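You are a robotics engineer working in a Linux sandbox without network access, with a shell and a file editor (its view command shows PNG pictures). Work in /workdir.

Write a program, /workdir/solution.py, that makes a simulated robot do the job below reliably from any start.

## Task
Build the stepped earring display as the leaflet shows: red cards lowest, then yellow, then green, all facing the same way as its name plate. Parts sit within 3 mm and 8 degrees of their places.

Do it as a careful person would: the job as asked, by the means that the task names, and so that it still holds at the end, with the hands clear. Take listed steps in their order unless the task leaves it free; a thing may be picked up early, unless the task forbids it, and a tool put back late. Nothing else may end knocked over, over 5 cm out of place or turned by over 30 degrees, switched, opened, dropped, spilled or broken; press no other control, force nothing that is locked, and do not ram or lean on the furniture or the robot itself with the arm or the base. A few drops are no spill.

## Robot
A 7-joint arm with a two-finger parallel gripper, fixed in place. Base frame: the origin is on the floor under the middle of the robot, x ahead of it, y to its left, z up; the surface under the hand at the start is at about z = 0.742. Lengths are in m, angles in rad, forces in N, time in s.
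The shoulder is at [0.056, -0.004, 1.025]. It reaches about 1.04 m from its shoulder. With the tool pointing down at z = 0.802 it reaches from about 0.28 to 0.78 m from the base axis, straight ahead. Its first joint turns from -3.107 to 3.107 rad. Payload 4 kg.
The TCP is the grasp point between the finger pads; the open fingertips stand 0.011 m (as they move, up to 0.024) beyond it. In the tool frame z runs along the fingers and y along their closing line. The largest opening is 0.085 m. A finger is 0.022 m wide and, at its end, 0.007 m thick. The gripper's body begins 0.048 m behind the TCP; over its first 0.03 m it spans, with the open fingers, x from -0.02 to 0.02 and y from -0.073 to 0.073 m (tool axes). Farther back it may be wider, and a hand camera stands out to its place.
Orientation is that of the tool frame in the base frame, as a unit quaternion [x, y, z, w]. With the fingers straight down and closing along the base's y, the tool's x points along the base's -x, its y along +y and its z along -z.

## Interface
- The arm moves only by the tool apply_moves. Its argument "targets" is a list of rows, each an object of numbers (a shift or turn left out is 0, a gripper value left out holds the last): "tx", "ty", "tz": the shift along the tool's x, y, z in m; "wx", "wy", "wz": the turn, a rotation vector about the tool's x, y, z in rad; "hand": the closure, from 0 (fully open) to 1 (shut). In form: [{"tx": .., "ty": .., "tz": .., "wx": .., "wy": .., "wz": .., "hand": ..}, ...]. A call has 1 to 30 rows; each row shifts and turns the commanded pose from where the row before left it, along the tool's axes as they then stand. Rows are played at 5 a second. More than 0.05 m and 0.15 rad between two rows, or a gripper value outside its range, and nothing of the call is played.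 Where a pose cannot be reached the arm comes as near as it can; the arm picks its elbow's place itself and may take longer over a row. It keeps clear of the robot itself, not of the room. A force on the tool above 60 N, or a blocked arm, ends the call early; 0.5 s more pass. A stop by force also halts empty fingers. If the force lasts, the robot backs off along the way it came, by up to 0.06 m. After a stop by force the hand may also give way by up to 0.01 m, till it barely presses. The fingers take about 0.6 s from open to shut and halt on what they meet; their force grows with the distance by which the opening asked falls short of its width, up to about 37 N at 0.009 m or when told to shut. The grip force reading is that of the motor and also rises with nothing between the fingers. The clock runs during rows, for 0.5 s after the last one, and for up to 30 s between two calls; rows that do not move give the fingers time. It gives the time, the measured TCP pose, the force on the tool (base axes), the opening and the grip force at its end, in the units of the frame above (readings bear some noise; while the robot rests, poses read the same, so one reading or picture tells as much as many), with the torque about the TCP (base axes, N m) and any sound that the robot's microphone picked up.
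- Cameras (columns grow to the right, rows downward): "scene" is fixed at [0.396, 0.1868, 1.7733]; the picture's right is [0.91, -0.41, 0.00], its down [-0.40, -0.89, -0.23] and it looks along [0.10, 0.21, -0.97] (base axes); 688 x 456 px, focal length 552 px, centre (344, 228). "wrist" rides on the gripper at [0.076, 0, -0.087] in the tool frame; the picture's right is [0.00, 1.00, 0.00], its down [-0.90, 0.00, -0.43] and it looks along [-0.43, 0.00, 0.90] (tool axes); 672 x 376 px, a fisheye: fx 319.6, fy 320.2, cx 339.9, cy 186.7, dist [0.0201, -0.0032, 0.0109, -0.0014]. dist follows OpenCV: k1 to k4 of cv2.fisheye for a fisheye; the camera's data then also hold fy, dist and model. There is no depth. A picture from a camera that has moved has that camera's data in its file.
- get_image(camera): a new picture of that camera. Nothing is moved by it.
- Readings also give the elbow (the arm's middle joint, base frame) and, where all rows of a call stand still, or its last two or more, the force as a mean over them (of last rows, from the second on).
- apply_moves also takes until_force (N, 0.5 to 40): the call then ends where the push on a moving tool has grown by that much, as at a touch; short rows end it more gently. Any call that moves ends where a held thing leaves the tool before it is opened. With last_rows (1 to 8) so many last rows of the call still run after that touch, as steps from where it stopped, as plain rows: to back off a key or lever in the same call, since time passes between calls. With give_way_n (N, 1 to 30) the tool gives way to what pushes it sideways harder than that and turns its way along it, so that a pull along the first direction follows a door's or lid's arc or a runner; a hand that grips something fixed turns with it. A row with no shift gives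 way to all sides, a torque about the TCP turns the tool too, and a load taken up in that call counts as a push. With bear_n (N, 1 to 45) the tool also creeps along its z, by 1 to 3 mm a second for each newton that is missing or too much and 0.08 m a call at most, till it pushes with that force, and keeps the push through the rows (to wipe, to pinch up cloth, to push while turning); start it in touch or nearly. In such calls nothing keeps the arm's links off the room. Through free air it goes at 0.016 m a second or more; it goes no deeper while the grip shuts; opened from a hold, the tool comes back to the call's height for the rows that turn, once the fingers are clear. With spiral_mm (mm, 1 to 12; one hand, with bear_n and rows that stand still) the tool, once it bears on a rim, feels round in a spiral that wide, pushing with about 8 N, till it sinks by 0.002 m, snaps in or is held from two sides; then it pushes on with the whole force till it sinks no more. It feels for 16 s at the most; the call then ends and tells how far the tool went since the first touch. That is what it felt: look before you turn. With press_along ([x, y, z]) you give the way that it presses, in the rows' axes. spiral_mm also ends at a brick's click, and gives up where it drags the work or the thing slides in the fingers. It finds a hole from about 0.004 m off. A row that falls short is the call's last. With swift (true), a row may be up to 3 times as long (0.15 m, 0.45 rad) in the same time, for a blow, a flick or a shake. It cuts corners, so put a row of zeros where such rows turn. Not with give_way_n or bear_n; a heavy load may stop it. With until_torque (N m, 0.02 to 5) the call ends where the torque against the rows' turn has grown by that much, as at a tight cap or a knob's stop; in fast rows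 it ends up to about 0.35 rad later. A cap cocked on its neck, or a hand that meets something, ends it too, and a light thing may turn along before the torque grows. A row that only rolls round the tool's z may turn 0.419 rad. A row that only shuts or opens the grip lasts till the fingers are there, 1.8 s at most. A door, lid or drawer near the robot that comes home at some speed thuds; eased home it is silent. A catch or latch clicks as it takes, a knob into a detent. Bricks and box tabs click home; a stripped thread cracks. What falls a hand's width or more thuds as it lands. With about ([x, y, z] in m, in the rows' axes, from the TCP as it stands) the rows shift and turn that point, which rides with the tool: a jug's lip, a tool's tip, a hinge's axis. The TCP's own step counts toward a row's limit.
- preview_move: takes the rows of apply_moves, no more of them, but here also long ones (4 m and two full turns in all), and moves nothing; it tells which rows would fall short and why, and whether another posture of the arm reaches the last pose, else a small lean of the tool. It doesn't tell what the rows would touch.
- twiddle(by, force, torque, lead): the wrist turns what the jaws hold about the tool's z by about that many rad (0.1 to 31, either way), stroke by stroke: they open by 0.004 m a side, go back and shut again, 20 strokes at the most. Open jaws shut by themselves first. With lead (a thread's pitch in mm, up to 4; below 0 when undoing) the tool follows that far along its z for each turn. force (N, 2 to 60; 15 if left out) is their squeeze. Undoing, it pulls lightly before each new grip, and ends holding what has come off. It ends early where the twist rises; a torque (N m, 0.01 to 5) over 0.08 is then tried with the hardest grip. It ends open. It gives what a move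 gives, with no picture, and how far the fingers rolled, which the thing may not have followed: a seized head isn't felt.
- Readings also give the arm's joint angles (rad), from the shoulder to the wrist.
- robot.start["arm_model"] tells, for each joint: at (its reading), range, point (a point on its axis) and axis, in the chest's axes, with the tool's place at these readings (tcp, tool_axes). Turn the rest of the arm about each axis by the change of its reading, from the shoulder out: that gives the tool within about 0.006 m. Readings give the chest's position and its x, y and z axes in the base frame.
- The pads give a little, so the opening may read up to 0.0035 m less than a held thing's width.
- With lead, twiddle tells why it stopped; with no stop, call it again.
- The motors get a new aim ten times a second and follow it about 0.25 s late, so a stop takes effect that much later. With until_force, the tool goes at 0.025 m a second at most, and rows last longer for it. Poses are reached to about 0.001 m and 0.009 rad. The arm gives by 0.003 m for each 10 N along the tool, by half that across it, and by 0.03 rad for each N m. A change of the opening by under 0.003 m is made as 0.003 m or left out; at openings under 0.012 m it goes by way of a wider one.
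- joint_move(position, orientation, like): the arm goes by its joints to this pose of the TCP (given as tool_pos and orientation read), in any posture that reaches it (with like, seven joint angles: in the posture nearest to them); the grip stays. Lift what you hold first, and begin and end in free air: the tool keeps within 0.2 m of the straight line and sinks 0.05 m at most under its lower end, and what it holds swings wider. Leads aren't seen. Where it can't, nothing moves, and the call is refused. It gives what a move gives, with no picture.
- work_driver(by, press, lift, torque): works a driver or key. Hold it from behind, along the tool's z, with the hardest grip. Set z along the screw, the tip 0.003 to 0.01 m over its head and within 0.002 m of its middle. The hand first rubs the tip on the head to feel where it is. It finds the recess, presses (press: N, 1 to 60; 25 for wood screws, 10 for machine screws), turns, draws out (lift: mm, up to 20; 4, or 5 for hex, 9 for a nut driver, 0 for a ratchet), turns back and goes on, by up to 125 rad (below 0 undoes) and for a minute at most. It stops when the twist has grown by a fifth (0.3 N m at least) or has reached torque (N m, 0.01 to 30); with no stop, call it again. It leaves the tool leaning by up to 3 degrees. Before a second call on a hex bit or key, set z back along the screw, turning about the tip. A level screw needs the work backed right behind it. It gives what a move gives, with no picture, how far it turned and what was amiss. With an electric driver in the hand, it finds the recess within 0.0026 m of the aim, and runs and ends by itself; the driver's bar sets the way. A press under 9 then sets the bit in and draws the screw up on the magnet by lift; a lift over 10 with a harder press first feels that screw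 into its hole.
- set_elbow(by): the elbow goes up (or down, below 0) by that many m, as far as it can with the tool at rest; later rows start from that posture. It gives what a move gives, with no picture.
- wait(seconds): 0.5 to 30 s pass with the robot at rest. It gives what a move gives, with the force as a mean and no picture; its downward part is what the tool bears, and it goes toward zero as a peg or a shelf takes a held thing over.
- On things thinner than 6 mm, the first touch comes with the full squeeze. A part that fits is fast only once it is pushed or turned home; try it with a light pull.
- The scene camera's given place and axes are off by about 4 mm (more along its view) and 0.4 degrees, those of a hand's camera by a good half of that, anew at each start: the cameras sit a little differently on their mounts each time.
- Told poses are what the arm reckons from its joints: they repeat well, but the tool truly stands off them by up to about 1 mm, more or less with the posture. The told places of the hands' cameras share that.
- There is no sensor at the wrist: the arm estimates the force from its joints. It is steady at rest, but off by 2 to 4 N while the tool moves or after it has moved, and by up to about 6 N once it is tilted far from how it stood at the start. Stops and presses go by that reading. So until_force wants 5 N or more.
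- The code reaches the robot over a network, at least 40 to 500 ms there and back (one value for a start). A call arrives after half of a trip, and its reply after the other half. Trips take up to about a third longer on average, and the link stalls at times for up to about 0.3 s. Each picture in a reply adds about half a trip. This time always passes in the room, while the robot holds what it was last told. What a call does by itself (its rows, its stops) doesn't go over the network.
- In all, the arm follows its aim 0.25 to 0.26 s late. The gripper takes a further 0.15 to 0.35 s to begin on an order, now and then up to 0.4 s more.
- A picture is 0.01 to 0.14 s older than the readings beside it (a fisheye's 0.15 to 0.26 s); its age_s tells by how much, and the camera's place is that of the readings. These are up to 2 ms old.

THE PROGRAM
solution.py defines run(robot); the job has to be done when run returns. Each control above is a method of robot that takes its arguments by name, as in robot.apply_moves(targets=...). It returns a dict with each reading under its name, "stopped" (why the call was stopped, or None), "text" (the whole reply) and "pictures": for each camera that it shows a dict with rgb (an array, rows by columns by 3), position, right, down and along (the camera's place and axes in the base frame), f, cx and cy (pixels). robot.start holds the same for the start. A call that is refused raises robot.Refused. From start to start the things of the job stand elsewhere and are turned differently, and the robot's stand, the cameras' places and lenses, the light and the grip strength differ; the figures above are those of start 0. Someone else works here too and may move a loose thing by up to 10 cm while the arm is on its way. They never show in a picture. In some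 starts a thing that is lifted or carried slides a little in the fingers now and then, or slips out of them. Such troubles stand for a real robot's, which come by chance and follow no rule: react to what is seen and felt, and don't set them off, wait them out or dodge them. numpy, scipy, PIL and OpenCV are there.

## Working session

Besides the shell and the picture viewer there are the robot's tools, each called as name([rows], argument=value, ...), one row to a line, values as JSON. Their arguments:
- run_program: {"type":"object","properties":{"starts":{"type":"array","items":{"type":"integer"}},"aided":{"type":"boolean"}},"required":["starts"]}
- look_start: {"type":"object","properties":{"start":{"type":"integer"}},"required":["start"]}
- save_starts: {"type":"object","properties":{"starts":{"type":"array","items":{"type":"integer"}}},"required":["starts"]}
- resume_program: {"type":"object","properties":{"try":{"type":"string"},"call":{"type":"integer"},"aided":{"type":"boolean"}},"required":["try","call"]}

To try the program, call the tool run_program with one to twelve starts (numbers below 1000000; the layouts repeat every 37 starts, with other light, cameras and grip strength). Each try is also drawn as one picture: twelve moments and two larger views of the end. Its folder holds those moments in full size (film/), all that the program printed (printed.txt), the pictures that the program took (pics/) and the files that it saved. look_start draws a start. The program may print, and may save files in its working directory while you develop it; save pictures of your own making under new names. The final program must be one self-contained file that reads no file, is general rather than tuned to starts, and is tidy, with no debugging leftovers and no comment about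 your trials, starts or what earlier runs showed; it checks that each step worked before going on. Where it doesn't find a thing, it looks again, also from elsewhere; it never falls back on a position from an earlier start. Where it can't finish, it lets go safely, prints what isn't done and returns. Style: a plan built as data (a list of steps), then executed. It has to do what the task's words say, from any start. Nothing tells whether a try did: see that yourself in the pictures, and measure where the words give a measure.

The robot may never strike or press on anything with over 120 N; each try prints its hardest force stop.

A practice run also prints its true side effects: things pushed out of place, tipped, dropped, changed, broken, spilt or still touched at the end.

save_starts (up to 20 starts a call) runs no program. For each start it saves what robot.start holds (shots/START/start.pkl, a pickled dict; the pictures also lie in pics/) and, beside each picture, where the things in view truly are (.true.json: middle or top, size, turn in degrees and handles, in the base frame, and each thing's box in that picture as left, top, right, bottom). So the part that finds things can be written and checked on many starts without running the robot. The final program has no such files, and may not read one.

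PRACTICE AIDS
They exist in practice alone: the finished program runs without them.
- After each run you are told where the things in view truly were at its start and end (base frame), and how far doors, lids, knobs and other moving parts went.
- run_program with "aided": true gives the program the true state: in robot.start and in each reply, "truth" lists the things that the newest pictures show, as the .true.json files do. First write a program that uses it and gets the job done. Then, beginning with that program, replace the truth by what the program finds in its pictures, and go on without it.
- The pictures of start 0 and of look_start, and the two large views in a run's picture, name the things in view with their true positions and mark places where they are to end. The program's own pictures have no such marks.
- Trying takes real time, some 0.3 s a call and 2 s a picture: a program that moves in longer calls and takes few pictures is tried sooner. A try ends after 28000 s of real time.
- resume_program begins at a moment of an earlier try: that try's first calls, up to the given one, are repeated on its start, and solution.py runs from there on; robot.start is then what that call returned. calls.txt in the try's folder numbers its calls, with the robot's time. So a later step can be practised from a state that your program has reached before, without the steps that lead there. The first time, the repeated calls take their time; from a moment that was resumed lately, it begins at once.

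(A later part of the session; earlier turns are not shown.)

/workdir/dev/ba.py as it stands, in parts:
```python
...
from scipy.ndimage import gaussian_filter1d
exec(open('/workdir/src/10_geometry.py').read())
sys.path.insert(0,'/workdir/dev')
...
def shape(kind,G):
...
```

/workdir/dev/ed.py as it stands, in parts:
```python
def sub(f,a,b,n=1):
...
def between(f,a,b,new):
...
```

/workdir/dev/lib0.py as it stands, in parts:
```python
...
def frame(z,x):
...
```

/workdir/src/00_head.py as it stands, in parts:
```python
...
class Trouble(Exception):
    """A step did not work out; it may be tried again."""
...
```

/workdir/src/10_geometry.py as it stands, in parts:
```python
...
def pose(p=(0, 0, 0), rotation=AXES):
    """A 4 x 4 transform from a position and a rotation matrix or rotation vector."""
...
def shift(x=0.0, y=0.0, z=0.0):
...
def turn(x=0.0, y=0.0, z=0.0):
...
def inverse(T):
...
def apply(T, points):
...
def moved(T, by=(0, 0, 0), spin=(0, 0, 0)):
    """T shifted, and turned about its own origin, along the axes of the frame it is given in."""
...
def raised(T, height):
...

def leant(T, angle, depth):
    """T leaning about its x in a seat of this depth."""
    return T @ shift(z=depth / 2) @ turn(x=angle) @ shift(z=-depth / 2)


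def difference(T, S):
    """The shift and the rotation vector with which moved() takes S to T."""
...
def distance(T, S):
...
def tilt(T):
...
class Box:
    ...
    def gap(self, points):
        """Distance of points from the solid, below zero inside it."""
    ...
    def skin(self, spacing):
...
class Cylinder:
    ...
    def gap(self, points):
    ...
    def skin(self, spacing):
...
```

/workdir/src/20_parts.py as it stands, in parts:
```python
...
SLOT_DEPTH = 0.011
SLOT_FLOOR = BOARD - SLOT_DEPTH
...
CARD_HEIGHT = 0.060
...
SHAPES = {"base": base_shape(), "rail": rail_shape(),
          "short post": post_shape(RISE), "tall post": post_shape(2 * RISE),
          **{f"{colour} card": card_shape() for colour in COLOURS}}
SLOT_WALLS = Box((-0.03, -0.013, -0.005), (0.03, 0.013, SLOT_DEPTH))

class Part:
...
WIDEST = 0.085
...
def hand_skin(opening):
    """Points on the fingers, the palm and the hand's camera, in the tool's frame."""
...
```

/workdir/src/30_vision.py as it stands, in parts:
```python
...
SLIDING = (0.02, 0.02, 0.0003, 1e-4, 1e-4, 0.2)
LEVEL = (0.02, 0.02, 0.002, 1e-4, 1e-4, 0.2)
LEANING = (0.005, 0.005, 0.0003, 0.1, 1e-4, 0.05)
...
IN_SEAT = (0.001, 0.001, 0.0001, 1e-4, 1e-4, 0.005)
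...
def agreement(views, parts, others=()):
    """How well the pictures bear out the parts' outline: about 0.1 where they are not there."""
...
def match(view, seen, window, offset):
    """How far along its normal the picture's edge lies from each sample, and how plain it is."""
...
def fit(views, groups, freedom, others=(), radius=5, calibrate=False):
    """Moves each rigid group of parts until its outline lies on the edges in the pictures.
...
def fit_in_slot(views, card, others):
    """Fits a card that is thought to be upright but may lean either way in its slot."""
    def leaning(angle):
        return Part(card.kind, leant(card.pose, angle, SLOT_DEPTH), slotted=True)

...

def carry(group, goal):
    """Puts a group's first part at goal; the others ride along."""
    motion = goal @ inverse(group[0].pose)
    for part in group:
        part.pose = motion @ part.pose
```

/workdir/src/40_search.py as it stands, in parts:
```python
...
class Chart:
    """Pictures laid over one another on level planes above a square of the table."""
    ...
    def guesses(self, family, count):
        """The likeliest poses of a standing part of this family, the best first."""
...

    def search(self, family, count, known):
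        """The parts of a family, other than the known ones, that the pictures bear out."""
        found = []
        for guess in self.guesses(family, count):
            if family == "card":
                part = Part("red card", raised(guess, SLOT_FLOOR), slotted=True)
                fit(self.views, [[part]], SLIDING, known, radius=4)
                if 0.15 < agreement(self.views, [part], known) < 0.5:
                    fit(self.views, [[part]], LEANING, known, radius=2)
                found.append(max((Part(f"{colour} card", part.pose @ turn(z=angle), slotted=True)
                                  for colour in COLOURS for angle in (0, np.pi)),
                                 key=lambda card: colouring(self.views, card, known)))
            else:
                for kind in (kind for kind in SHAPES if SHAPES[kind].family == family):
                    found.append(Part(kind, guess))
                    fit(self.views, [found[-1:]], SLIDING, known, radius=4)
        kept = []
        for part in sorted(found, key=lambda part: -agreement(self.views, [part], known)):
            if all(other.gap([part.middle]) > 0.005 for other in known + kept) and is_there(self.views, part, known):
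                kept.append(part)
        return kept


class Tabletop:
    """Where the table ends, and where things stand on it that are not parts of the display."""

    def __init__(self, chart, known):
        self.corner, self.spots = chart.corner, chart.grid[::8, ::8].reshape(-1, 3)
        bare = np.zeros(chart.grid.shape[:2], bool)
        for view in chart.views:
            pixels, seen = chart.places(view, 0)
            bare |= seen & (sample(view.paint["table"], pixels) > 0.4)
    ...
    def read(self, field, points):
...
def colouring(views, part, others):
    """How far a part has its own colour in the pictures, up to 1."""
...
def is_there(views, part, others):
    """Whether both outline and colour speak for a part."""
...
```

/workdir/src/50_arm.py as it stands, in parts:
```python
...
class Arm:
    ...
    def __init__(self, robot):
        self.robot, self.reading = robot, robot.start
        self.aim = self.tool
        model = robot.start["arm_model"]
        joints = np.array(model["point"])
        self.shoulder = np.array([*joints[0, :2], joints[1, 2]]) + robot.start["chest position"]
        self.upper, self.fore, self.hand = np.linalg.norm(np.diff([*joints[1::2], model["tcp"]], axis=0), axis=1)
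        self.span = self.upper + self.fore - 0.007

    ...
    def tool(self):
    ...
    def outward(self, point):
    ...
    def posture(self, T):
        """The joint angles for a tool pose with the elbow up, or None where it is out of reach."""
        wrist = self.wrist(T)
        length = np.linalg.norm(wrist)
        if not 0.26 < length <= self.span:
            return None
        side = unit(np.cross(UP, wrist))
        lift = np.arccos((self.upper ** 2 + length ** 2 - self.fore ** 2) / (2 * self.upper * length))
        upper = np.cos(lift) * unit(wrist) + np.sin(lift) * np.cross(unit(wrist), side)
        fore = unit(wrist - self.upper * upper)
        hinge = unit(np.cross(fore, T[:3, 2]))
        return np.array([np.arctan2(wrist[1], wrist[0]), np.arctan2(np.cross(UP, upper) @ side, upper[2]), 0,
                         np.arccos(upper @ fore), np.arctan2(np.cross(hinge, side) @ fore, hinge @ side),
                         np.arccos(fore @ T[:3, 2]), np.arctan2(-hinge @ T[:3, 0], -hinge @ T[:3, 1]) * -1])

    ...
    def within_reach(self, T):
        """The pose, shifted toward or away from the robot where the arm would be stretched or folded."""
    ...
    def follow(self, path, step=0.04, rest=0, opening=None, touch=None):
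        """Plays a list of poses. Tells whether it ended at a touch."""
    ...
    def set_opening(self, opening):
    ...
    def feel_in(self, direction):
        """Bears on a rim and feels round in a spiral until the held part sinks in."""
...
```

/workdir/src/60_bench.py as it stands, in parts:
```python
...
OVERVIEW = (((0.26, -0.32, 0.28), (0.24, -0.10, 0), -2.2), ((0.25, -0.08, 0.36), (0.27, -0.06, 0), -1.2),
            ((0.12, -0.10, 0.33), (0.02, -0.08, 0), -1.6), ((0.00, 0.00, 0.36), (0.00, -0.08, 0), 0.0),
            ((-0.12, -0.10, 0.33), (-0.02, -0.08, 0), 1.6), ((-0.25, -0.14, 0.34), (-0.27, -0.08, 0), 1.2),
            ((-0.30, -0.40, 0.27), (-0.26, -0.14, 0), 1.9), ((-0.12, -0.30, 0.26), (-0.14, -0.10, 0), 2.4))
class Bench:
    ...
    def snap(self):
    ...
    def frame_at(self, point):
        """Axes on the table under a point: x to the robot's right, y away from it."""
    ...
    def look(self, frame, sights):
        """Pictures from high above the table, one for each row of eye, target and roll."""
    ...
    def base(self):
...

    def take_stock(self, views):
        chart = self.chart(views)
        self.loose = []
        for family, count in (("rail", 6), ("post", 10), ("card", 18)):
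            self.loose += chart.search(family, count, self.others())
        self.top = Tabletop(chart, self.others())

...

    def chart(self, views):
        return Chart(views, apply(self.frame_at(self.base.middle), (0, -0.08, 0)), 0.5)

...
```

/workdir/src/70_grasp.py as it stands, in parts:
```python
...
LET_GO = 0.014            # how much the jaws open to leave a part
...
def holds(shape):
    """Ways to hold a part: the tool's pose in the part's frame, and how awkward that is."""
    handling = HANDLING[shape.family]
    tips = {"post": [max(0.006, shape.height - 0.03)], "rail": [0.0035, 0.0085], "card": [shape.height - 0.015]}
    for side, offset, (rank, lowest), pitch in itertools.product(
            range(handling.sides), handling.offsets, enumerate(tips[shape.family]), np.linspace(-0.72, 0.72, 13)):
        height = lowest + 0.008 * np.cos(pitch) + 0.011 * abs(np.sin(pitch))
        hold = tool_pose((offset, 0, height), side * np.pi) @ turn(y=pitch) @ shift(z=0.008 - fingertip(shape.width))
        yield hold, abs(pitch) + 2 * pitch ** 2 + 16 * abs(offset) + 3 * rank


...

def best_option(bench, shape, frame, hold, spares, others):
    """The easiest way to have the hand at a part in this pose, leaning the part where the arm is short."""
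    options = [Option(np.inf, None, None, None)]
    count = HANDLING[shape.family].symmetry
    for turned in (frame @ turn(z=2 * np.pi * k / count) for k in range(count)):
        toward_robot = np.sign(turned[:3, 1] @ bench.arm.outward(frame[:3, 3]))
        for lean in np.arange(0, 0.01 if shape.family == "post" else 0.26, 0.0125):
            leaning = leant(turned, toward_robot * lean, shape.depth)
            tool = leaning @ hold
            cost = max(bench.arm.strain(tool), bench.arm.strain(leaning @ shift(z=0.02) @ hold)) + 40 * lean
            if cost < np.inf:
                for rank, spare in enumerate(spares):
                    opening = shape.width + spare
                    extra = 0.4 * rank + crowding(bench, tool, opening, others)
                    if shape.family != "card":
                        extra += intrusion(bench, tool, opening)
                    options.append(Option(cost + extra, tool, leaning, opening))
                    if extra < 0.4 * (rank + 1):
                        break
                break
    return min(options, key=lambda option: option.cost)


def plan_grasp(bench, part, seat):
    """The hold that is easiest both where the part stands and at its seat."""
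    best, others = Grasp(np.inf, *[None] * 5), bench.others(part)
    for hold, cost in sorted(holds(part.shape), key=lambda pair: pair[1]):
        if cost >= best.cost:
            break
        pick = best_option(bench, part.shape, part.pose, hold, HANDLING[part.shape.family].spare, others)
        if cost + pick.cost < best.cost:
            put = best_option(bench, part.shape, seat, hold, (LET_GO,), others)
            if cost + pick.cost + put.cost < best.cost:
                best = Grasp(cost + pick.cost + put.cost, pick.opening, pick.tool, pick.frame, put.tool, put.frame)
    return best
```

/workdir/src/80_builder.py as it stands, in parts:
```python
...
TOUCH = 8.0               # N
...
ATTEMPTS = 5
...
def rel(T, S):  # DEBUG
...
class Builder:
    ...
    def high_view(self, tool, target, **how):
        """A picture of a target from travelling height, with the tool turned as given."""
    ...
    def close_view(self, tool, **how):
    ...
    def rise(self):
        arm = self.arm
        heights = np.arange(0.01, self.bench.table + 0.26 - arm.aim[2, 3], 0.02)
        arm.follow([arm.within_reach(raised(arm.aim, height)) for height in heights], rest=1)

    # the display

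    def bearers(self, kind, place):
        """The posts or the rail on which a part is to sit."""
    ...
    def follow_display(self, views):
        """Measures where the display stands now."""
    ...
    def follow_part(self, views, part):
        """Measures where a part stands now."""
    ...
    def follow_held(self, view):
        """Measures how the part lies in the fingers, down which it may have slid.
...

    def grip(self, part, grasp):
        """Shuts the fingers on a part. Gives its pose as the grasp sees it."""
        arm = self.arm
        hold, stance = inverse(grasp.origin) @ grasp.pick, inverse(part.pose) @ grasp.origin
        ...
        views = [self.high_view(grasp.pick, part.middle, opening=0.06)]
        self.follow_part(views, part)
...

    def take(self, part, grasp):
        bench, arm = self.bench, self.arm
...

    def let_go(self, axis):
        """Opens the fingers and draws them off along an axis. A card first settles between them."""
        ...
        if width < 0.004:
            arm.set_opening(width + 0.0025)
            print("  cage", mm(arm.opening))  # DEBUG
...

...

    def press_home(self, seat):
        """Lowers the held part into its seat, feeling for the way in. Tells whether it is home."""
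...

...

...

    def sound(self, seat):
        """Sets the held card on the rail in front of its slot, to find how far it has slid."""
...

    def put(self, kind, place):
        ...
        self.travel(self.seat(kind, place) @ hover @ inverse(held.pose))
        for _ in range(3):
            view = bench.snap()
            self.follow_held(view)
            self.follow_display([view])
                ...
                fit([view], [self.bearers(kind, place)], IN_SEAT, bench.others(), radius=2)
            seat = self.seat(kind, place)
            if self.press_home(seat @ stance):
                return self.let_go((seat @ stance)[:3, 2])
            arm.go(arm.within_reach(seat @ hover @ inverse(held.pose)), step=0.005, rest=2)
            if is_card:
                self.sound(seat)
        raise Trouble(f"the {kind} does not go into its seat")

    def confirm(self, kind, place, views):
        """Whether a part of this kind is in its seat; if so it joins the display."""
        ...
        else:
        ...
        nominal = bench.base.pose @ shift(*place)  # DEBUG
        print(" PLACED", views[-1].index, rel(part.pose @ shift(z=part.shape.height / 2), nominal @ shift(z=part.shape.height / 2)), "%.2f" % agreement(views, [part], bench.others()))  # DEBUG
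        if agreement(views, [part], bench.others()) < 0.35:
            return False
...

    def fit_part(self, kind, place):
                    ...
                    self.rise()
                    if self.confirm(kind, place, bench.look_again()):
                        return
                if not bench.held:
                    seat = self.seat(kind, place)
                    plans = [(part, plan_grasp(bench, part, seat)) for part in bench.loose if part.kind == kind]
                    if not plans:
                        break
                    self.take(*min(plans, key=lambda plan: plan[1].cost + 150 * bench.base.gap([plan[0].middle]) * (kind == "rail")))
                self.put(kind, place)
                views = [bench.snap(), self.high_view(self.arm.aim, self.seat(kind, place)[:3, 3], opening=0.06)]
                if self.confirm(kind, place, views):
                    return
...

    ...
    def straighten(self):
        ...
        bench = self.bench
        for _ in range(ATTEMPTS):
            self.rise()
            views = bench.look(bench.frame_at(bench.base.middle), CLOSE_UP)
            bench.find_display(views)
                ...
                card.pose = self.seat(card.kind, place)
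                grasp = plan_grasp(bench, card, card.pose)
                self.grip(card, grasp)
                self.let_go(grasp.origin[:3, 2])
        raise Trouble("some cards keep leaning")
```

View /workdir/start0/pics/000_scene.png

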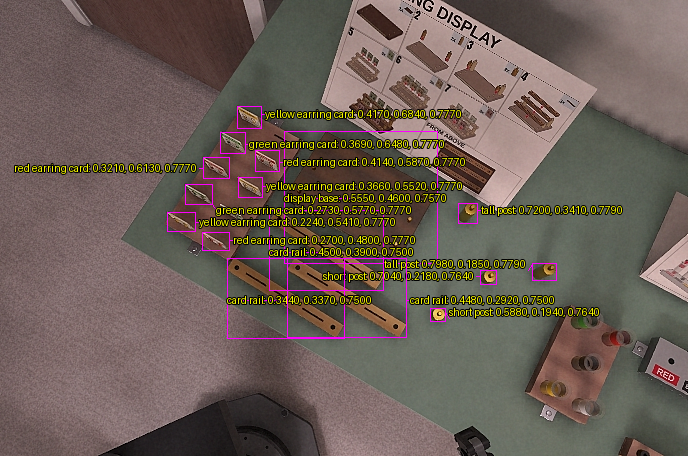

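```bash
cd /workdir && cat > dev/t8.py <<'E'
import glob,re,sys,collections
C=collections.Counter()
for d in sorted(glob.glob('runs/%s*'%sys.argv[1])):
    cur=None;seq=''
    for l in open(d+'/out.txt'):
        m=re.match(r'(tall|short|rail|red|green|yellow) ',l)
        if m or l.startswith('CHECK'):
            if cur: C[cur,seq]+=1
            cur=m and {'tall':'post','short':'post','rail':'rail'}.get(m.group(1),'card');seq=''
        elif l.startswith('  down'):
            z=float(l.split('[')[1].split()[2]);seq+='H' if z<4 else 'r' if z<16 else 'X'
        elif 'SPIRAL' in l: seq+='s'
        elif 'by touch' in l: seq+='t'
        elif 'TROUBLE' in l: seq+='!'
for k in sorted(C): print(*k,C[k])
E
python dev/t8.py 01[67]; grep -B1 -A2 SPIRAL runs/017_start4[0238]/out.txt | grep -E "down" | cut -c1-170 | head -24
```

```text
card  13
card !HH 1
card !rsH 1
card H 30
card HH 74
card HrsH 1
card HrsrH 1
card XXtrsH 1
card XXtrsrtrrt!rsrtHH 1
card rsH 33
post  2
post !! 1
post !!!!! 1
post !HH 1
post !rsH 1
post H 19
post HH 44
post rsH 3
rail  3
rail !H 2
rail !HH 3
rail H 13
rail HH 30
rail XsH 1
rail rrrrrsH 1
rail rsrrsH 1
runs/017_start40/out.txt-  down [ 0.2  0.4 11.4  5.  -2.3 -0.7] [-0.3, 0.3, -0.8] [-0.07, 0.2, 0.09]
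runs/017_start40/out.txt-  down [-0.5  1.4  1.8 -0.6 32.7  5.6] [-0.4, 1.1, -0.1] [-0.07, 0.07, 0.08]
runs/017_start40/out.txt-  down [ 0.7  1.1 11.5 -2.5 -0.7 -3.1] [-0.5, -0.8, -1.9] [0.04, 0.03, 0.11]
runs/017_start40/out.txt-  down [ 0.1  1.6  0.9  6.4 -0.9 14.8] [1.7, -0.7, 6.7] [-0.07, 0.28, -0.08]
runs/017_start40/out.txt-  down [ 0.3  0.3 10.2  0.  -0.1 -8.2] [-0.2, 0.6, 0.0] [-0.09, 0.01, 0.15]
runs/017_start40/out.txt-  down [-2.6  1.6 -0.7 -3.6  9.1 -3.9] [-0.1, 0.2, -0.9] [-0.11, 0.0, 0.17]
runs/017_start40/out.txt-  down [ 0.5  0.8 10.5  4.2  2.9 -6. ] [-2.1, -0.4, -1.6] [0.01, -0.19, 0.08]
runs/017_start40/out.txt-  down [-1.9  0.2 -0.1 22.8 -3.7  5.6] [0.0, 0.5, 0.3] [-0.06, 0.22, 0.06]
runs/017_start42/out.txt-  down [-0.2 -0.2 12.   0.5 -1.7  1.2] [0.8, -2.6, 3.4] [0.34, 0.26, -0.02]
runs/017_start42/out.txt-  down [ 0.1  0.5  1.1  3.2 -2.6  3.9] [0.7, -2.0, 1.6] [0.14, 0.15, -0.05]
runs/017_start42/out.txt-  down [ 0.5 -0.1 13.5 -1.5  3.4 -0.8] [0.5, -0.3, 1.4] [0.07, 0.29, 0.33]
runs/017_start42/out.txt-  down [-2.4  0.7  2.5  9.4 -4.6  1.2] [0.6, -0.2, 0.6] [0.07, 0.15, 0.06]
runs/017_start42/out.txt-  down [-0.4  0.1 11.5 -2.1  1.6  1. ] [-0.4, -0.1, -0.2] [-0.03, 0.06, 0.06]
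runs/017_start42/out.txt-  down [ 1.9 -0.5  0.9 21.  13.4 12.7] [2.0, 7.6, 6.1] [0.34, 0.06, -0.05]
runs/017_start42/out.txt-  down [-0.2  0.3 11.5  3.3 -4.7  2.4] [1.3, -0.5, 0.8] [0.12, 0.31, -0.05]
runs/017_start42/out.txt-  down [ 0.5 -0.1  0.6 15.7 10.6 -4.8] [1.0, 6.5, 6.7] [0.28, 0.11, -0.07]
runs/017_start48/out.txt-  down [ 0.7 -1.   9.8 -4.4 -1.4  3.7] [-0.2, 0.2, 1.2] [0.07, -0.18, 0.03]
runs/017_start48/out.txt-  down [-1.   0.7 -0.7 -4.8  6.9  7.5] [1.5, -2.5, 9.8] [-0.21, -0.01, 0.1]
runs/017_start48/out.txt-  down [  0.9  -0.7  11.2   1.9 -11.7   2.3] [0.3, 0.3, 1.4] [-0.16, -0.07, 0.37]
runs/017_start48/out.txt-  down [-1.8  1.1  0.7 -3.8 -3.1 -0.3] [1.5, 0.7, 2.2] [0.02, 0.2, 0.13]
```

```bash
cd /workdir && for d in runs/01[67]*; do awk -v d=$d '/^(tall|short|rail|red|green|yellow) /{if(cur ~ /^rail/ && n>2) print d "\n" buf; cur=$0;buf="";n=0} {buf=buf "\n" substr($0,1,140)} /  down/{n++} /SPIRAL/{n++}' $d/out.txt; done
```

```text
runs/016_start11

rail [0.   0.06 0.08] 464.3
 take cost 0.0 pitch 0 lean 0.0 0.0
  part 78 [-0.  -0.3 -0.1 -0.  -0.  -0.7] 0.89
  part 79 [-0.1 -0.1  0.2 -0.   0.  -0. ] 0.89
  shut 26.1 [0.0, -1.4, 2.4]
  slide 0.7 0.83 0.84  held 80 [-0.  -0.  -0.  -0.  -0.4  3.2] 0.84 26.1 
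  slide 0.7 0.75 0.77  held 81 [ 0.1 -0.1 -0.1  0.1  0.   0. ] 0.78 26.1 
  display [-0.  -1.  -1.2  0.   0.  -1.1] 0.90
  slide 0.0 0.71 0.71  held 82 [-0.2 -0.1  0.   0.2  0.1  0.4] 0.76 26.1 
  display [-0.3 -0.3  0.3  0.  -0.   1.8] 0.89
  off [ 0.5  0.3 23.7  2.  -5.8 -6.2]
  slide 0.7 0.70 0.71  held 83 [ 0.1 -0.  -0.1  0.1 -0.5 -3. ] 0.73 26.1 
  down [  0.7  -0.1  10.3   0.6 -13.3  -9.2] [-0.7, -1.3, 1.5] [0.07, -0.07, 0.13]
  SPIRAL None [0.0004, -0.0002, 0.0001]
  slide 1.4 0.65 0.69  held 84 [ 0.1 -0.  -0.   0.1 -0.3 -3.4] 0.68 26.1 
  down [  0.1  -0.5  10.4   1.4  -4.7 -17.1] [-0.2, -3.7, 9.3] [0.11, 0.15, 0.0]
  slide 1.4 0.69 0.71  held 85 [ 0.1 -0.  -0.1  0.  -0.4 -1.5] 0.70 26.1 
  display [ 0.5  0.   0.2  0.   0.  -0.5] 0.89
  off [ 0.2  1.2 18.   4.6  2.7 -9.2]
  slide 0.7 0.69 0.70  held 86 [ 0.  -0.  -0.   0.  -0.3 -0.9] 0.70 26.1 
  down [ -0.    0.   10.    2.5  -2.8 -10. ] [1.1, -1.8, 2.5] [0.16, 0.2, 0.17]
  SPIRAL stopped in row 3: it sank and bears again, or is held from two sides; the commanded pose is now the measured one [-0.004, 0.0041, -
  slide 0.0 0.77 0.77  held 87 [-0.4 -0.   0.   0.  -0.8  0.3] 0.80 26.1 
  down [ 4.7 -0.1  3.6  4.1 18.7  2.9] [2.0, -1.8, -0.1] [0.13, 0.19, 0.06]
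 PLACED 89 [-0.2  0.1 -0.1 -0.  -0.  -0.3] 0.90
runs/017_start40

rail [ 0.   -0.06  0.02] 210.1
 take cost 1.1 pitch 0 lean 0.0 0.0
  part 39 [-0.3  0.   0.  -0.  -0.  -1.8] 0.91
  part 40 [ 0.1 -0.1  0.4 -0.   0.   0.2] 0.92
  shut 26.0 [-0.7, 0.8, -3.0]
  slide 0.0 0.87 0.87  held 41 [ 0.  -0.   0.   0.  -0.5  4.2] 0.89 26.0 
  slide 0.0 0.84 0.84  held 42 [ 0.  -0.1  0.   0.1 -0.6  1.1] 0.85 26.0 
  display [ 0.7  0.8 -0.1 -0.  -0.  -0.7] 0.81
  slide 0.0 0.90 0.90  held 43 [ 0.1 -0.   0.   0.  -0.3 -0.8] 0.90 26.0 
  display [-0.5  0.6 -0.8 -0.  -0.  -0.2] 0.82
  down [-0.8  0.1  9.6 -1.6 -2.2 -2.3] [0.4, -1.2, -0.5] [0.17, 0.3, 0.16]
  down [-0.8  0.1  9.6 -1.6 -2.2 -2.3] [0.4, -1.2, -0.5] [0.17, 0.3, 0.16]
  slide 2.1 0.63 0.67  held 44 [-0.1 -0.1  0.   0.2 -0.5 -1.8] 0.69 26.0 
  display [ 0.   0.2 -0.2 -0.  -0.  -0.4] 0.82
  down [-0.3  0.5  9.3 -0.4 -0.1  0.6] [1.3, -0.1, 0.6] [-0.17, 0.29, 0.2]
  down [-0.3  0.5  9.3 -0.4 -0.1  0.6] [1.3, -0.1, 0.6] [-0.17, 0.29, 0.2]
  slide 1.4 0.73 0.74  held 45 [ 0.1 -0.  -0.1  0.1 -0.3 -2. ] 0.74 26.0 
  display [-0.2 -0.1 -0.  -0.   0.  -0.7] 0.81
  down [ 0.2  0.4 11.4  5.  -2.3 -0.7] [-0.3, 0.3, -0.8] [-0.07, 0.2, 0.09]
  SPIRAL stopped in row 3: it sank and bears again, or is held from two sides; the commanded pose is now the measured one [-0.0011, -0.0004,
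  down [-0.5  1.4  1.8 -0.6 32.7  5.6] [-0.4, 1.1, -0.1] [-0.07, 0.07, 0.08]
 PLACED 47 [ 0.5 -1.   0.2  0.  -0.   3. ] 0.92
pull 44.4 92.6 [-31.5 -29.3  -0. ]
 take cost 1.9 pitch 0 lean 0.0 0.0
  display [-0.9 -0.2 -0.3 -0.  -0.   1.6] 0.78
  display [ 0.2 -0.2  0.6 -0.1  0.  -0.6] 0.82
  shut 26.0 [-0.1, 0.1, -2.0]
pulled [-28.  -26.4   3.3] [5.5, 6.0, -1.6] None
  display [-0.5 -0.2 -0.1 -0.  -0.  -1.3] 0.85
runs/017_start47

rail [ 0.   -0.06  0.02] 298.2
 take cost 1.1 pitch 0 lean 0.0 0.0
  part 47 [ 0.  -0.1  0.1  0.   0.  -0.6] 0.93
  part 48 [-0.   0.   0.4  0.  -0.   0. ] 0.94
  shut 25.9 [1.4, -0.3, 1.9]
  slide 0.0 0.92 0.92  held 49 [ 0.1 -0.  -0.   0.   1.2 -0.9] 0.92 25.9 
  slide 0.0 0.90 0.90  held 50 [-0.1 -0.   0.   0.   0.9 -0.2] 0.90 25.9 
  display [-1.   0.2 -0.7  0.   0.  -2.9] 0.78
  slide 0.0 0.92 0.92  held 51 [ 0.  -0.  -0.   0.1  0.9 -0.4] 0.92 25.9 
  display [ 1.2  0.2  0.3 -0.  -0.   0.5] 0.81
  down [-0.3  0.1 16.   1.5 -3.3  1.3] [0.2, -0.1, 0.9] [-0.17, 0.08, 0.12]
  SPIRAL stopped in row 3: it sank and bears again, or is held from two sides; the commanded pose is now the measured one [-0.0023, -0.001, 
  down [  0.3   2.2   2.1  -3.5 -18.1  -1.5] [-0.9, 0.5, 2.0] [-0.13, -0.06, 0.08]
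 PLACED 53 [-0.1 -1.9  0.3  0.  -0.  -2.8] 0.92
pull 66.0 86.8 [-35.1 -24.8  -0. ]
 take cost 1.9 pitch -0 lean 0.0 0.0
  display [-0.9 -0.4 -0.6 -0.   0.   0.6] 0.78
  display [-0.1 -0.1  0.6 -0.1  0.   0.3] 0.82
  shut 25.9 [1.3, 1.0, 1.0]
pulled [-33.3 -23.2   1.4] [6.2, 3.6, 0.6] None
  display [-0.2 -0.  -0.3 -0.1  0.   1.9] 0.83
```

```bash
cd /workdir && cp -r src src_v17 && cat > /tmp/e.py <<'E'
exec(open('/workdir/dev/ed.py').read())
sub('50_arm.py','self.fore - 0.007','self.fore - 0.004')
sub('50_arm.py','np.arctan2(-hinge @ T[:3, 0], -hinge @ T[:3, 1]) * -1])','np.arctan2(hinge @ T[:3, 0], -hinge @ T[:3, 1])])')
sub('70_grasp.py','shape.height - 0.015]','shape.height - 0.0175]')
sub('70_grasp.py','leaning @ shift(z=0.02) @ hold','leaning @ shift(z=0.017) @ hold')
sub('20_parts.py','SLOT_WALLS =','''KIT = {"rail": 3, "short post": 2, "tall post": 2, **{f"{colour} card": 3 for colour in COLOURS}}
SLOT_WALLS =''')
between('40_search.py','    def search(self','class Tabletop','''    def search(self, family, count, known):
        """The standing parts of a family, other than the known ones, that the pictures bear out."""
        found = []
        for guess in self.guesses(family, count):
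            if any(part.shape.family == family and distance(part.pose, guess) < 0.012 for part in known):
                continue
            if family == "card":
                part = Part("red card", raised(guess, SLOT_FLOOR), slotted=True)
                fit_standing(self.views, part, known)
                found.append(max((Part(f"{colour} card", part.pose @ turn(z=angle), slotted=True)
                                  for colour in COLOURS for angle in (0, np.pi)),
                                 key=lambda card: colouring(self.views, card, known)))
            else:
                for kind in (kind for kind in SHAPES if SHAPES[kind].family == family):
                    found.append(Part(kind, guess))
                    fit_standing(self.views, found[-1], known)
        kept = []
        for part in sorted(found, key=lambda part: -agreement(self.views, [part], known)):
            others = known + kept
            if all(other.gap([part.middle]) > 0.005 for other in others) and is_there(self.views, part, others):
                kept.append(part)
        return kept


''')
sub('30_vision.py','def carry(','''def fit_standing(views, part, others):
    """Fits a part that stands on the table, or a card in its holder."""
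    fit(views, [[part]], SLIDING, others, radius=4)
    if part.slotted and 0.15 < agreement(views, [part], others) < 0.55:
        fit(views, [[part]], LEANING, others, radius=2)


def carry(''')
between('60_bench.py','    def take_stock','    def chart(','''    def missing(self):
        """The kinds of which not all parts are accounted for."""
        kinds = [part.kind for part in [*self.others(), self.held] if part]
        return [kind for kind, count in KIT.items() if kinds.count(kind) < count]

    def take_stock(self, views):
        """Checks that the known parts are still there and searches for the others."""
        for part in list(self.loose):
            if part.slotted:
                fit_in_slot(views, part, self.others(part))
            fit_standing(views, part, self.others(part))
            if not is_there(views, part, self.others(part)):
                self.loose.remove(part)
        chart = self.chart(views)
        for family, count in (("rail", 6), ("post", 10), ("card", 18), ("rail", 12), ("post", 20), ("card", 45)):
            if any(SHAPES[kind].family == family for kind in self.missing()):
                for part in chart.search(family, count, self.others()):
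                    if part.kind in self.missing():
                        self.loose.append(part)
        self.top = Tabletop(chart, self.others())
        print("  stock", len(self.loose), "RESCUE missing" * bool(self.missing()), self.missing())  # DEBUG

    def find_display(self, views):
        """Finds the display again, also where it has been moved."""
        here = self.base.pose

        def found_near(guess):
            carry(self.built, guess @ turn(z=np.pi * (guess[:3, 0] @ here[:3, 0] < 0)))
            fit(views, [self.built], LEVEL, radius=8)
            return agreement(views, self.built) > 0.45

        if not found_near(here) and not any(map(found_near, Chart(views, here[:3, 3], 0.3).guesses("base", 5))):
            carry(self.built, here)
            raise Trouble("the display is not found")

    def look_again(self, attempt):
        """Looks the whole table over, from other places at each attempt."""
        aside = turn(z=2.4 * attempt) @ shift(x=0.03) @ turn(z=-2.4 * attempt)
        views = self.look(self.frame_at(self.base.middle) @ aside, OVERVIEW)
        self.find_display(views)
        return views

''')
between('80_builder.py','    def grip(self','    def take(self','''    def approach(self, part, grasp):
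        """Brings the open fingers round a part. Gives its pose as the grasp sees it."""
        arm = self.arm
        hold, stance = inverse(grasp.origin) @ grasp.pick, inverse(part.pose) @ grasp.origin
        print(" take cost %.1f pitch %.0f lean %.1f %.1f" % (grasp.cost, np.degrees(np.arcsin(hold[2, 0])), np.degrees(tilt(grasp.origin)), np.degrees(tilt(grasp.seat))))  # DEBUG
        views = [self.high_view(grasp.pick, part.middle, opening=0.06)]
        self.follow_part(views, part)
        above = skin(part.kind)[:, 2].max() + 0.012 - apply(hold, hand_skin(0.0))[:, 2].min()
        views.append(self.close_view(part.pose @ stance @ shift(z=above) @ hold))
        self.follow_part(views, part)
        origin = part.pose @ stance
        arm.follow([arm.within_reach(origin @ shift(z=above) @ hold)], rest=2, opening=grasp.opening)
        if arm.follow([origin @ shift(z=0.02) @ hold, origin @ hold], step=0.005, touch=TOUCH):
            raise Trouble(f"the fingers have met something beside the {part.kind}")
        return origin

    def grip(self, part, grasp):
        """Shuts the fingers on a part. Gives its pose in the tool's frame."""
        arm = self.arm
        origin = self.approach(part, grasp)
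        arm.set_opening(0)
        print("  shut", mm(arm.opening), arm.reading["ft_force"])  # DEBUG
        if abs(arm.opening - part.shape.width) > min(0.004, 0.7 * part.shape.width):
            arm.set_opening(grasp.opening)
            raise Trouble(f"the fingers have missed the {part.kind}")
        return pose(apply(inverse(arm.tool), origin[:3, 3]) * [1, 0, 1], (inverse(grasp.pick) @ grasp.origin)[:3, :3])

''')
sub('80_builder.py','width + 0.0025','width + 0.0035')
between('80_builder.py','    def press_home','    def sound','''    def height_over(self, seat):
        arm = self.arm  # DEBUG
        print("  down", rel(arm.tool @ self.bench.held.pose, seat), arm.reading["ft_force"], arm.reading["moment"])  # DEBUG
        return (inverse(seat) @ self.arm.tool @ self.bench.held.pose)[2, 3]

    def press_home(self, seat, spiral):
        """Lowers the held part into its seat until it touches. Tells how high over it that is."""
        arm, held = self.arm, self.bench.held
        axis, depth = seat[:3, 2], held.shape.depth
        home = pose(arm.tool[:3, 3] + difference(seat, arm.tool @ held.pose)[0], arm.aim[:3, :3])
        heights = [depth + 0.007, depth + 0.005, *np.arange(depth + 0.0035, -0.008, -0.0012)]
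        arm.follow([moved(home, height * axis) for height in heights], step=0.004, touch=SEATING_TOUCH)
        height = self.height_over(seat)
        if spiral and HOME < height < depth + HOME:
            arm.feel_in(-axis)
            height = self.height_over(seat)
        return height

''')
between('80_builder.py','''        for _ in range(3):
            view = bench.snap()''','        raise Trouble(f"the {kind} does not go','''        for trial in CARD_TRIALS if is_card else PIN_TRIALS:
            view = bench.snap()
            self.follow_held(view)
            self.follow_display([view])
            if is_card:
                fit([view], [self.bearers(kind, place)], IN_SEAT, bench.others(), radius=2)
            seat = self.seat(kind, place)
            height = self.press_home(seat @ shift(trial.x, trial.y) @ stance, trial.spiral)
            if height < HOME:
                return self.let_go((seat @ stance)[:3, 2])
            arm.follow([arm.within_reach(seat @ hover @ shift(z=z) @ inverse(held.pose)) for z in (-0.008, 0.008, 0)],
                       step=0.005, rest=2)
            if is_card and (trial.then_sound or height > SLOT_DEPTH + 0.003):
                self.sound(seat)
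''')
sub('80_builder.py','HOME = ','''SEATING_TOUCH = 7.0
HOME = ''')
sub('80_builder.py','''

def mm(''','''
# The tries at seating a part: how far aside it is aimed along the seat's x and y, whether it is
# felt in by a spiral, and whether its place in the fingers is measured anew after a miss.
Trial = namedtuple("Trial", "x y spiral then_sound", defaults=(0, 0, False, False))
PIN_TRIALS = (Trial(), Trial(), Trial(spiral=True), Trial(spiral=True), Trial(spiral=True))
CARD_TRIALS = (Trial(), Trial(), Trial(x=0.0009), Trial(x=-0.0009), Trial(y=0.0006), Trial(y=-0.0006, then_sound=True),
               Trial(x=0.0018), Trial(x=-0.0018), Trial(spiral=True, then_sound=True), Trial(spiral=True))


def mm(''')
sub('80_builder.py','''                    if self.confirm(kind, place, bench.look_again()):
                        return
''','''                    views = bench.look_again(attempt)
                    if not bench.held and self.confirm(kind, place, views):
                        return
                    bench.take_stock(views)
''')
sub('80_builder.py','''                    if not plans:
                        break
''','''                    if not plans:
                        raise Trouble(f"no {kind} is found")
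''')
sub('80_builder.py','''                views = [bench.snap(), self.high_view(self.arm.aim, self.seat(kind, place)[:3, 3], opening=0.06)]
''','''                seat = self.seat(kind, place)
                aside = -0.055 * np.sign(seat[:3, 1] @ self.arm.outward(seat[:3, 3])) * (SHAPES[kind].family == "card")
                views = [bench.snap(), self.high_view(self.arm.aim, apply(seat, (0, aside, 0)), opening=0.06)]
''')
sub('80_builder.py','''"%.2f" % agreement(views, [part], bench.others()))  # DEBUG
        if agreement(views, [part], bench.others()) < 0.35''','''"%.2f %.2f" % (agreement(views, [part], bench.others()), agreement(views[-1:], [part], bench.others())))  # DEBUG
        if agreement(views, [part], bench.others()) < 0.35''')
sub('80_builder.py','''for height in heights], rest=1)

    # the display''','''for height in heights], rest=1)
        if not self.bench.held:
            arm.set_opening(WIDEST)

    # the display''')
sub('80_builder.py','''                grasp = plan_grasp(bench, card, card.pose)
                self.grip(card, grasp)
''','''                grasp = plan_grasp(bench, card, card.pose, pivot=CARD_HEIGHT - 0.009)
                self.approach(card, grasp)
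                self.arm.set_opening(card.shape.width + 0.0018 + 0.018 * tilt(grasp.origin))
                print("  caged", mm(self.arm.opening), self.arm.reading["ft_force"])  # DEBUG
''')
sub('10_geometry.py','''def leant(T, angle, depth):
    """T leaning about its x in a seat of this depth."""
    return T @ shift(z=depth / 2) @ turn(x=angle) @ shift(z=-depth / 2)''','''def leant(T, angle, pivot):
    """T leaning about a line along its x at the height pivot."""
    return T @ shift(z=pivot) @ turn(x=angle) @ shift(z=-pivot)''')
sub('30_vision.py','angle, SLOT_DEPTH)','angle, SLOT_DEPTH / 2)')
sub('70_grasp.py','spares, others):','spares, others, pivot=None):')
sub('70_grasp.py','lean, shape.depth)','lean, pivot or shape.depth / 2)')
sub('70_grasp.py','def plan_grasp(bench, part, seat):','def plan_grasp(bench, part, seat, pivot=None):')
sub('70_grasp.py','.spare, others)','.spare, others, pivot)')
sub('70_grasp.py','(LET_GO,), others)','(LET_GO,), others, pivot)')
sub('80_builder.py','''        for _ in range(ATTEMPTS):
            self.rise()
            views = bench.look(bench.frame_at''','''        for _ in range(3):
            self.rise()
            views = bench.look(bench.frame_at''')
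E
python /tmp/e.py && ./build.sh && python dev/t4.py | tail -40 | tr '\n' ';'
```

```text
0 turn   -7 cards   -7 rails [-110.  -52.    7.] cards [-101.  -41.   20.] pick 3.0 gaps [ 27.  90. 148.] cardgap 39.0;1 turn   -5 cards   -8 rails [-171. -112.  -52.] cards [-162. -102.  -41.] pick -55.0 gaps [ 54. 131. 175.] cardgap 26.0;2 turn    3 cards   -0 rails [-117.  -57.    2.] cards [-108.  -48.   13.] pick -14.0 gaps [ 32.  79. 150.] cardgap 31.0;3 turn   -5 cards   -6 rails [-107.  -48.   11.] cards [-98. -38.  23.] pick -17.0 gaps [ 42. 106. 168.] cardgap 16.0;4 turn   -5 cards   -5 rails [-199. -140.  -80.] cards [-190. -129.  -68.] pick -75.0 gaps [ 33.  84. 140.] cardgap 50.0;5 turn   -1 cards   -1 rails [-154.  -94.  -34.] cards [-144.  -84.  -23.] pick -47.0 gaps [ 42.  92. 145.] cardgap 54.0;6 turn    4 cards   -5 rails [-174. -115.  -56.] cards [-166. -106.  -45.] pick -54.0 gaps [ 18.  80. 172.] cardgap 74.0;7 turn   -5 cards   -5 rails [-193. -134.  -74.] cards [-183. -122.  -61.] pick -64.0 gaps [ 21.  68. 119.] cardgap 24.0;8 turn   -8 cards   -6 rails [-221. -162. -102.] cards [-209. -148.  -86.] pick -89.0 gaps [ 20.  67. 149.] cardgap 24.0;9 turn   -7 cards    1 rails [-188. -129.  -70.] cards [-178. -116.  -55.] pick -99.0 gaps [ 28. 100. 152.] cardgap 17.0;10 turn    3 cards    5 rails [-73. -14.  46.] cards [-65.  -5.  55.] pick 11.0 gaps [ 54. 112. 166.] cardgap 58.0;11 turn -175 cards    0 rails [ 14. -36. -84.] cards [ 22. -26. -71.] pick 32.0 gaps [ 23.  76. 128.] cardgap 111.0;12 turn    2 cards    1 rails [-188. -129.  -69.] cards [-179. -118.  -57.] pick -96.0 gaps [ 47. 149. 152.] cardgap 40.0;13 turn    7 cards    9 rails [-218. -159.  -99.] cards [-207. -146.  -84.] pick -112.0 gaps [ 37.  83. 144.] cardgap 96.0;14 turn    3 cards    7 rails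 [-211. -152.  -91.] cards [-202. -141.  -80.] pick -111.0 gaps [ 21.  73. 149.] cardgap 71.0;15 turn   -0 cards   -6 rails [-193. -133.  -73.] cards [-184. -123.  -62.] pick -88.0 gaps [ 25.  81. 138.] cardgap 36.0;16 turn    6 cards    7 rails [-88. -29.  30.] cards [-79. -19.  42.] pick 14.0 gaps [ 22.  97. 150.] cardgap 51.0;17 turn   -4 cards   -1 rails [-182. -122.  -62.] cards [-172. -111.  -50.] pick -89.0 gaps [ 32. 102. 168.] cardgap 39.0;18 turn  -17 cards   -7 rails [-123.  -65.   -6.] cards [-104.  -46.   13.] pick 18.0 gaps [ 23.  97. 144.] cardgap 33.0;19 turn    2 cards    1 rails [-83. -24.  36.] cards [-75. -14.  46.] pick 22.0 gaps [ 27.  72. 149.] cardgap 44.0;20 turn  175 cards   -6 rails [ -94. -143. -190.] cards [ -86. -132. -175.] pick -104.0 gaps [ 34. 119. 184.] cardgap 47.0;21 turn   -8 cards   -8 rails [-240. -181. -121.] cards [-228. -167. -105.] pick -83.0 gaps [ 16.  60. 114.] cardgap 65.0;22 turn  175 cards   -5 rails [  6. -43. -91.] cards [ 14. -33. -78.] pick 16.0 gaps [ 40. 100. 157.] cardgap 88.0;23 turn    0 cards    0 rails [-204. -145.  -85.] cards [-195. -134.  -73.] pick -98.0 gaps [ 17. 105. 156.] cardgap 86.0;24 turn   -2 cards  -11 rails [-142.  -83.  -23.] cards [-134.  -74.  -13.] pick -14.0 gaps [ 45. 103. 134.] cardgap 35.0;25 turn   -9 cards   -5 rails [-224. -165. -105.] cards [-212. -151.  -89.] pick -100.0 gaps [ 28.  67. 121.] cardgap 52.0;26 turn   -8 cards   -1 rails [-188. -129.  -69.] cards [-177. -116.  -55.] pick -67.0 gaps [ 38. 102. 141.] cardgap 84.0;27 turn   -4 cards   -6 rails [-194. -135.  -75.] cards [-185. -124.  -63.] pick -98.0 gaps [ 31. 101. 166.] cardgap 41.0;28 turn -175 cards    0 rails [ -19.  -70. -118.] cards [ -12.  -60. -105.] pick -22.0 gaps [ 26.  72. 132.] cardgap 63.0;29 turn    6 cards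   -0 rails [-166. -107.  -48.] cards [-157.  -96.  -35.] pick -76.0 gaps [ 38.  86. 163.] cardgap 40.0;30 turn   -6 cards   -8 rails [-219. -159.  -99.] cards [-208. -147.  -86.] pick -79.0 gaps [ 27.  83. 142.] cardgap 70.0;31 turn  168 cards   -7 rails [ -11.  -62. -111.] cards [ -1. -49. -94.] pick 20.0 gaps [ 25.  96. 154.] cardgap 87.0;32 turn  -15 cards   -6 rails [-239. -181. -121.] cards [-224. -164. -104.] pick -100.0 gaps [ 20.  61. 141.] cardgap 37.0;33 turn  -12 cards   -6 rails [-143.  -84.  -25.] cards [-130.  -70.  -10.] pick -23.0 gaps [ 30.  77. 166.] cardgap 24.0;34 turn    9 cards    8 rails [-101.  -43.   17.] cards [-91. -31.  29.] pick 5.0 gaps [ 21.  79. 147.] cardgap 90.0;35 turn  -13 cards   -4 rails [-150.  -91.  -32.] cards [-136.  -77.  -17.] pick -20.0 gaps [ 32.  90. 131.] cardgap 72.0;36 turn    2 cards    5 rails [-150.  -91.  -31.] cards [-142.  -81.  -20.] pick -28.0 gaps [ 23.  71. 139.] cardgap 159.0;
```

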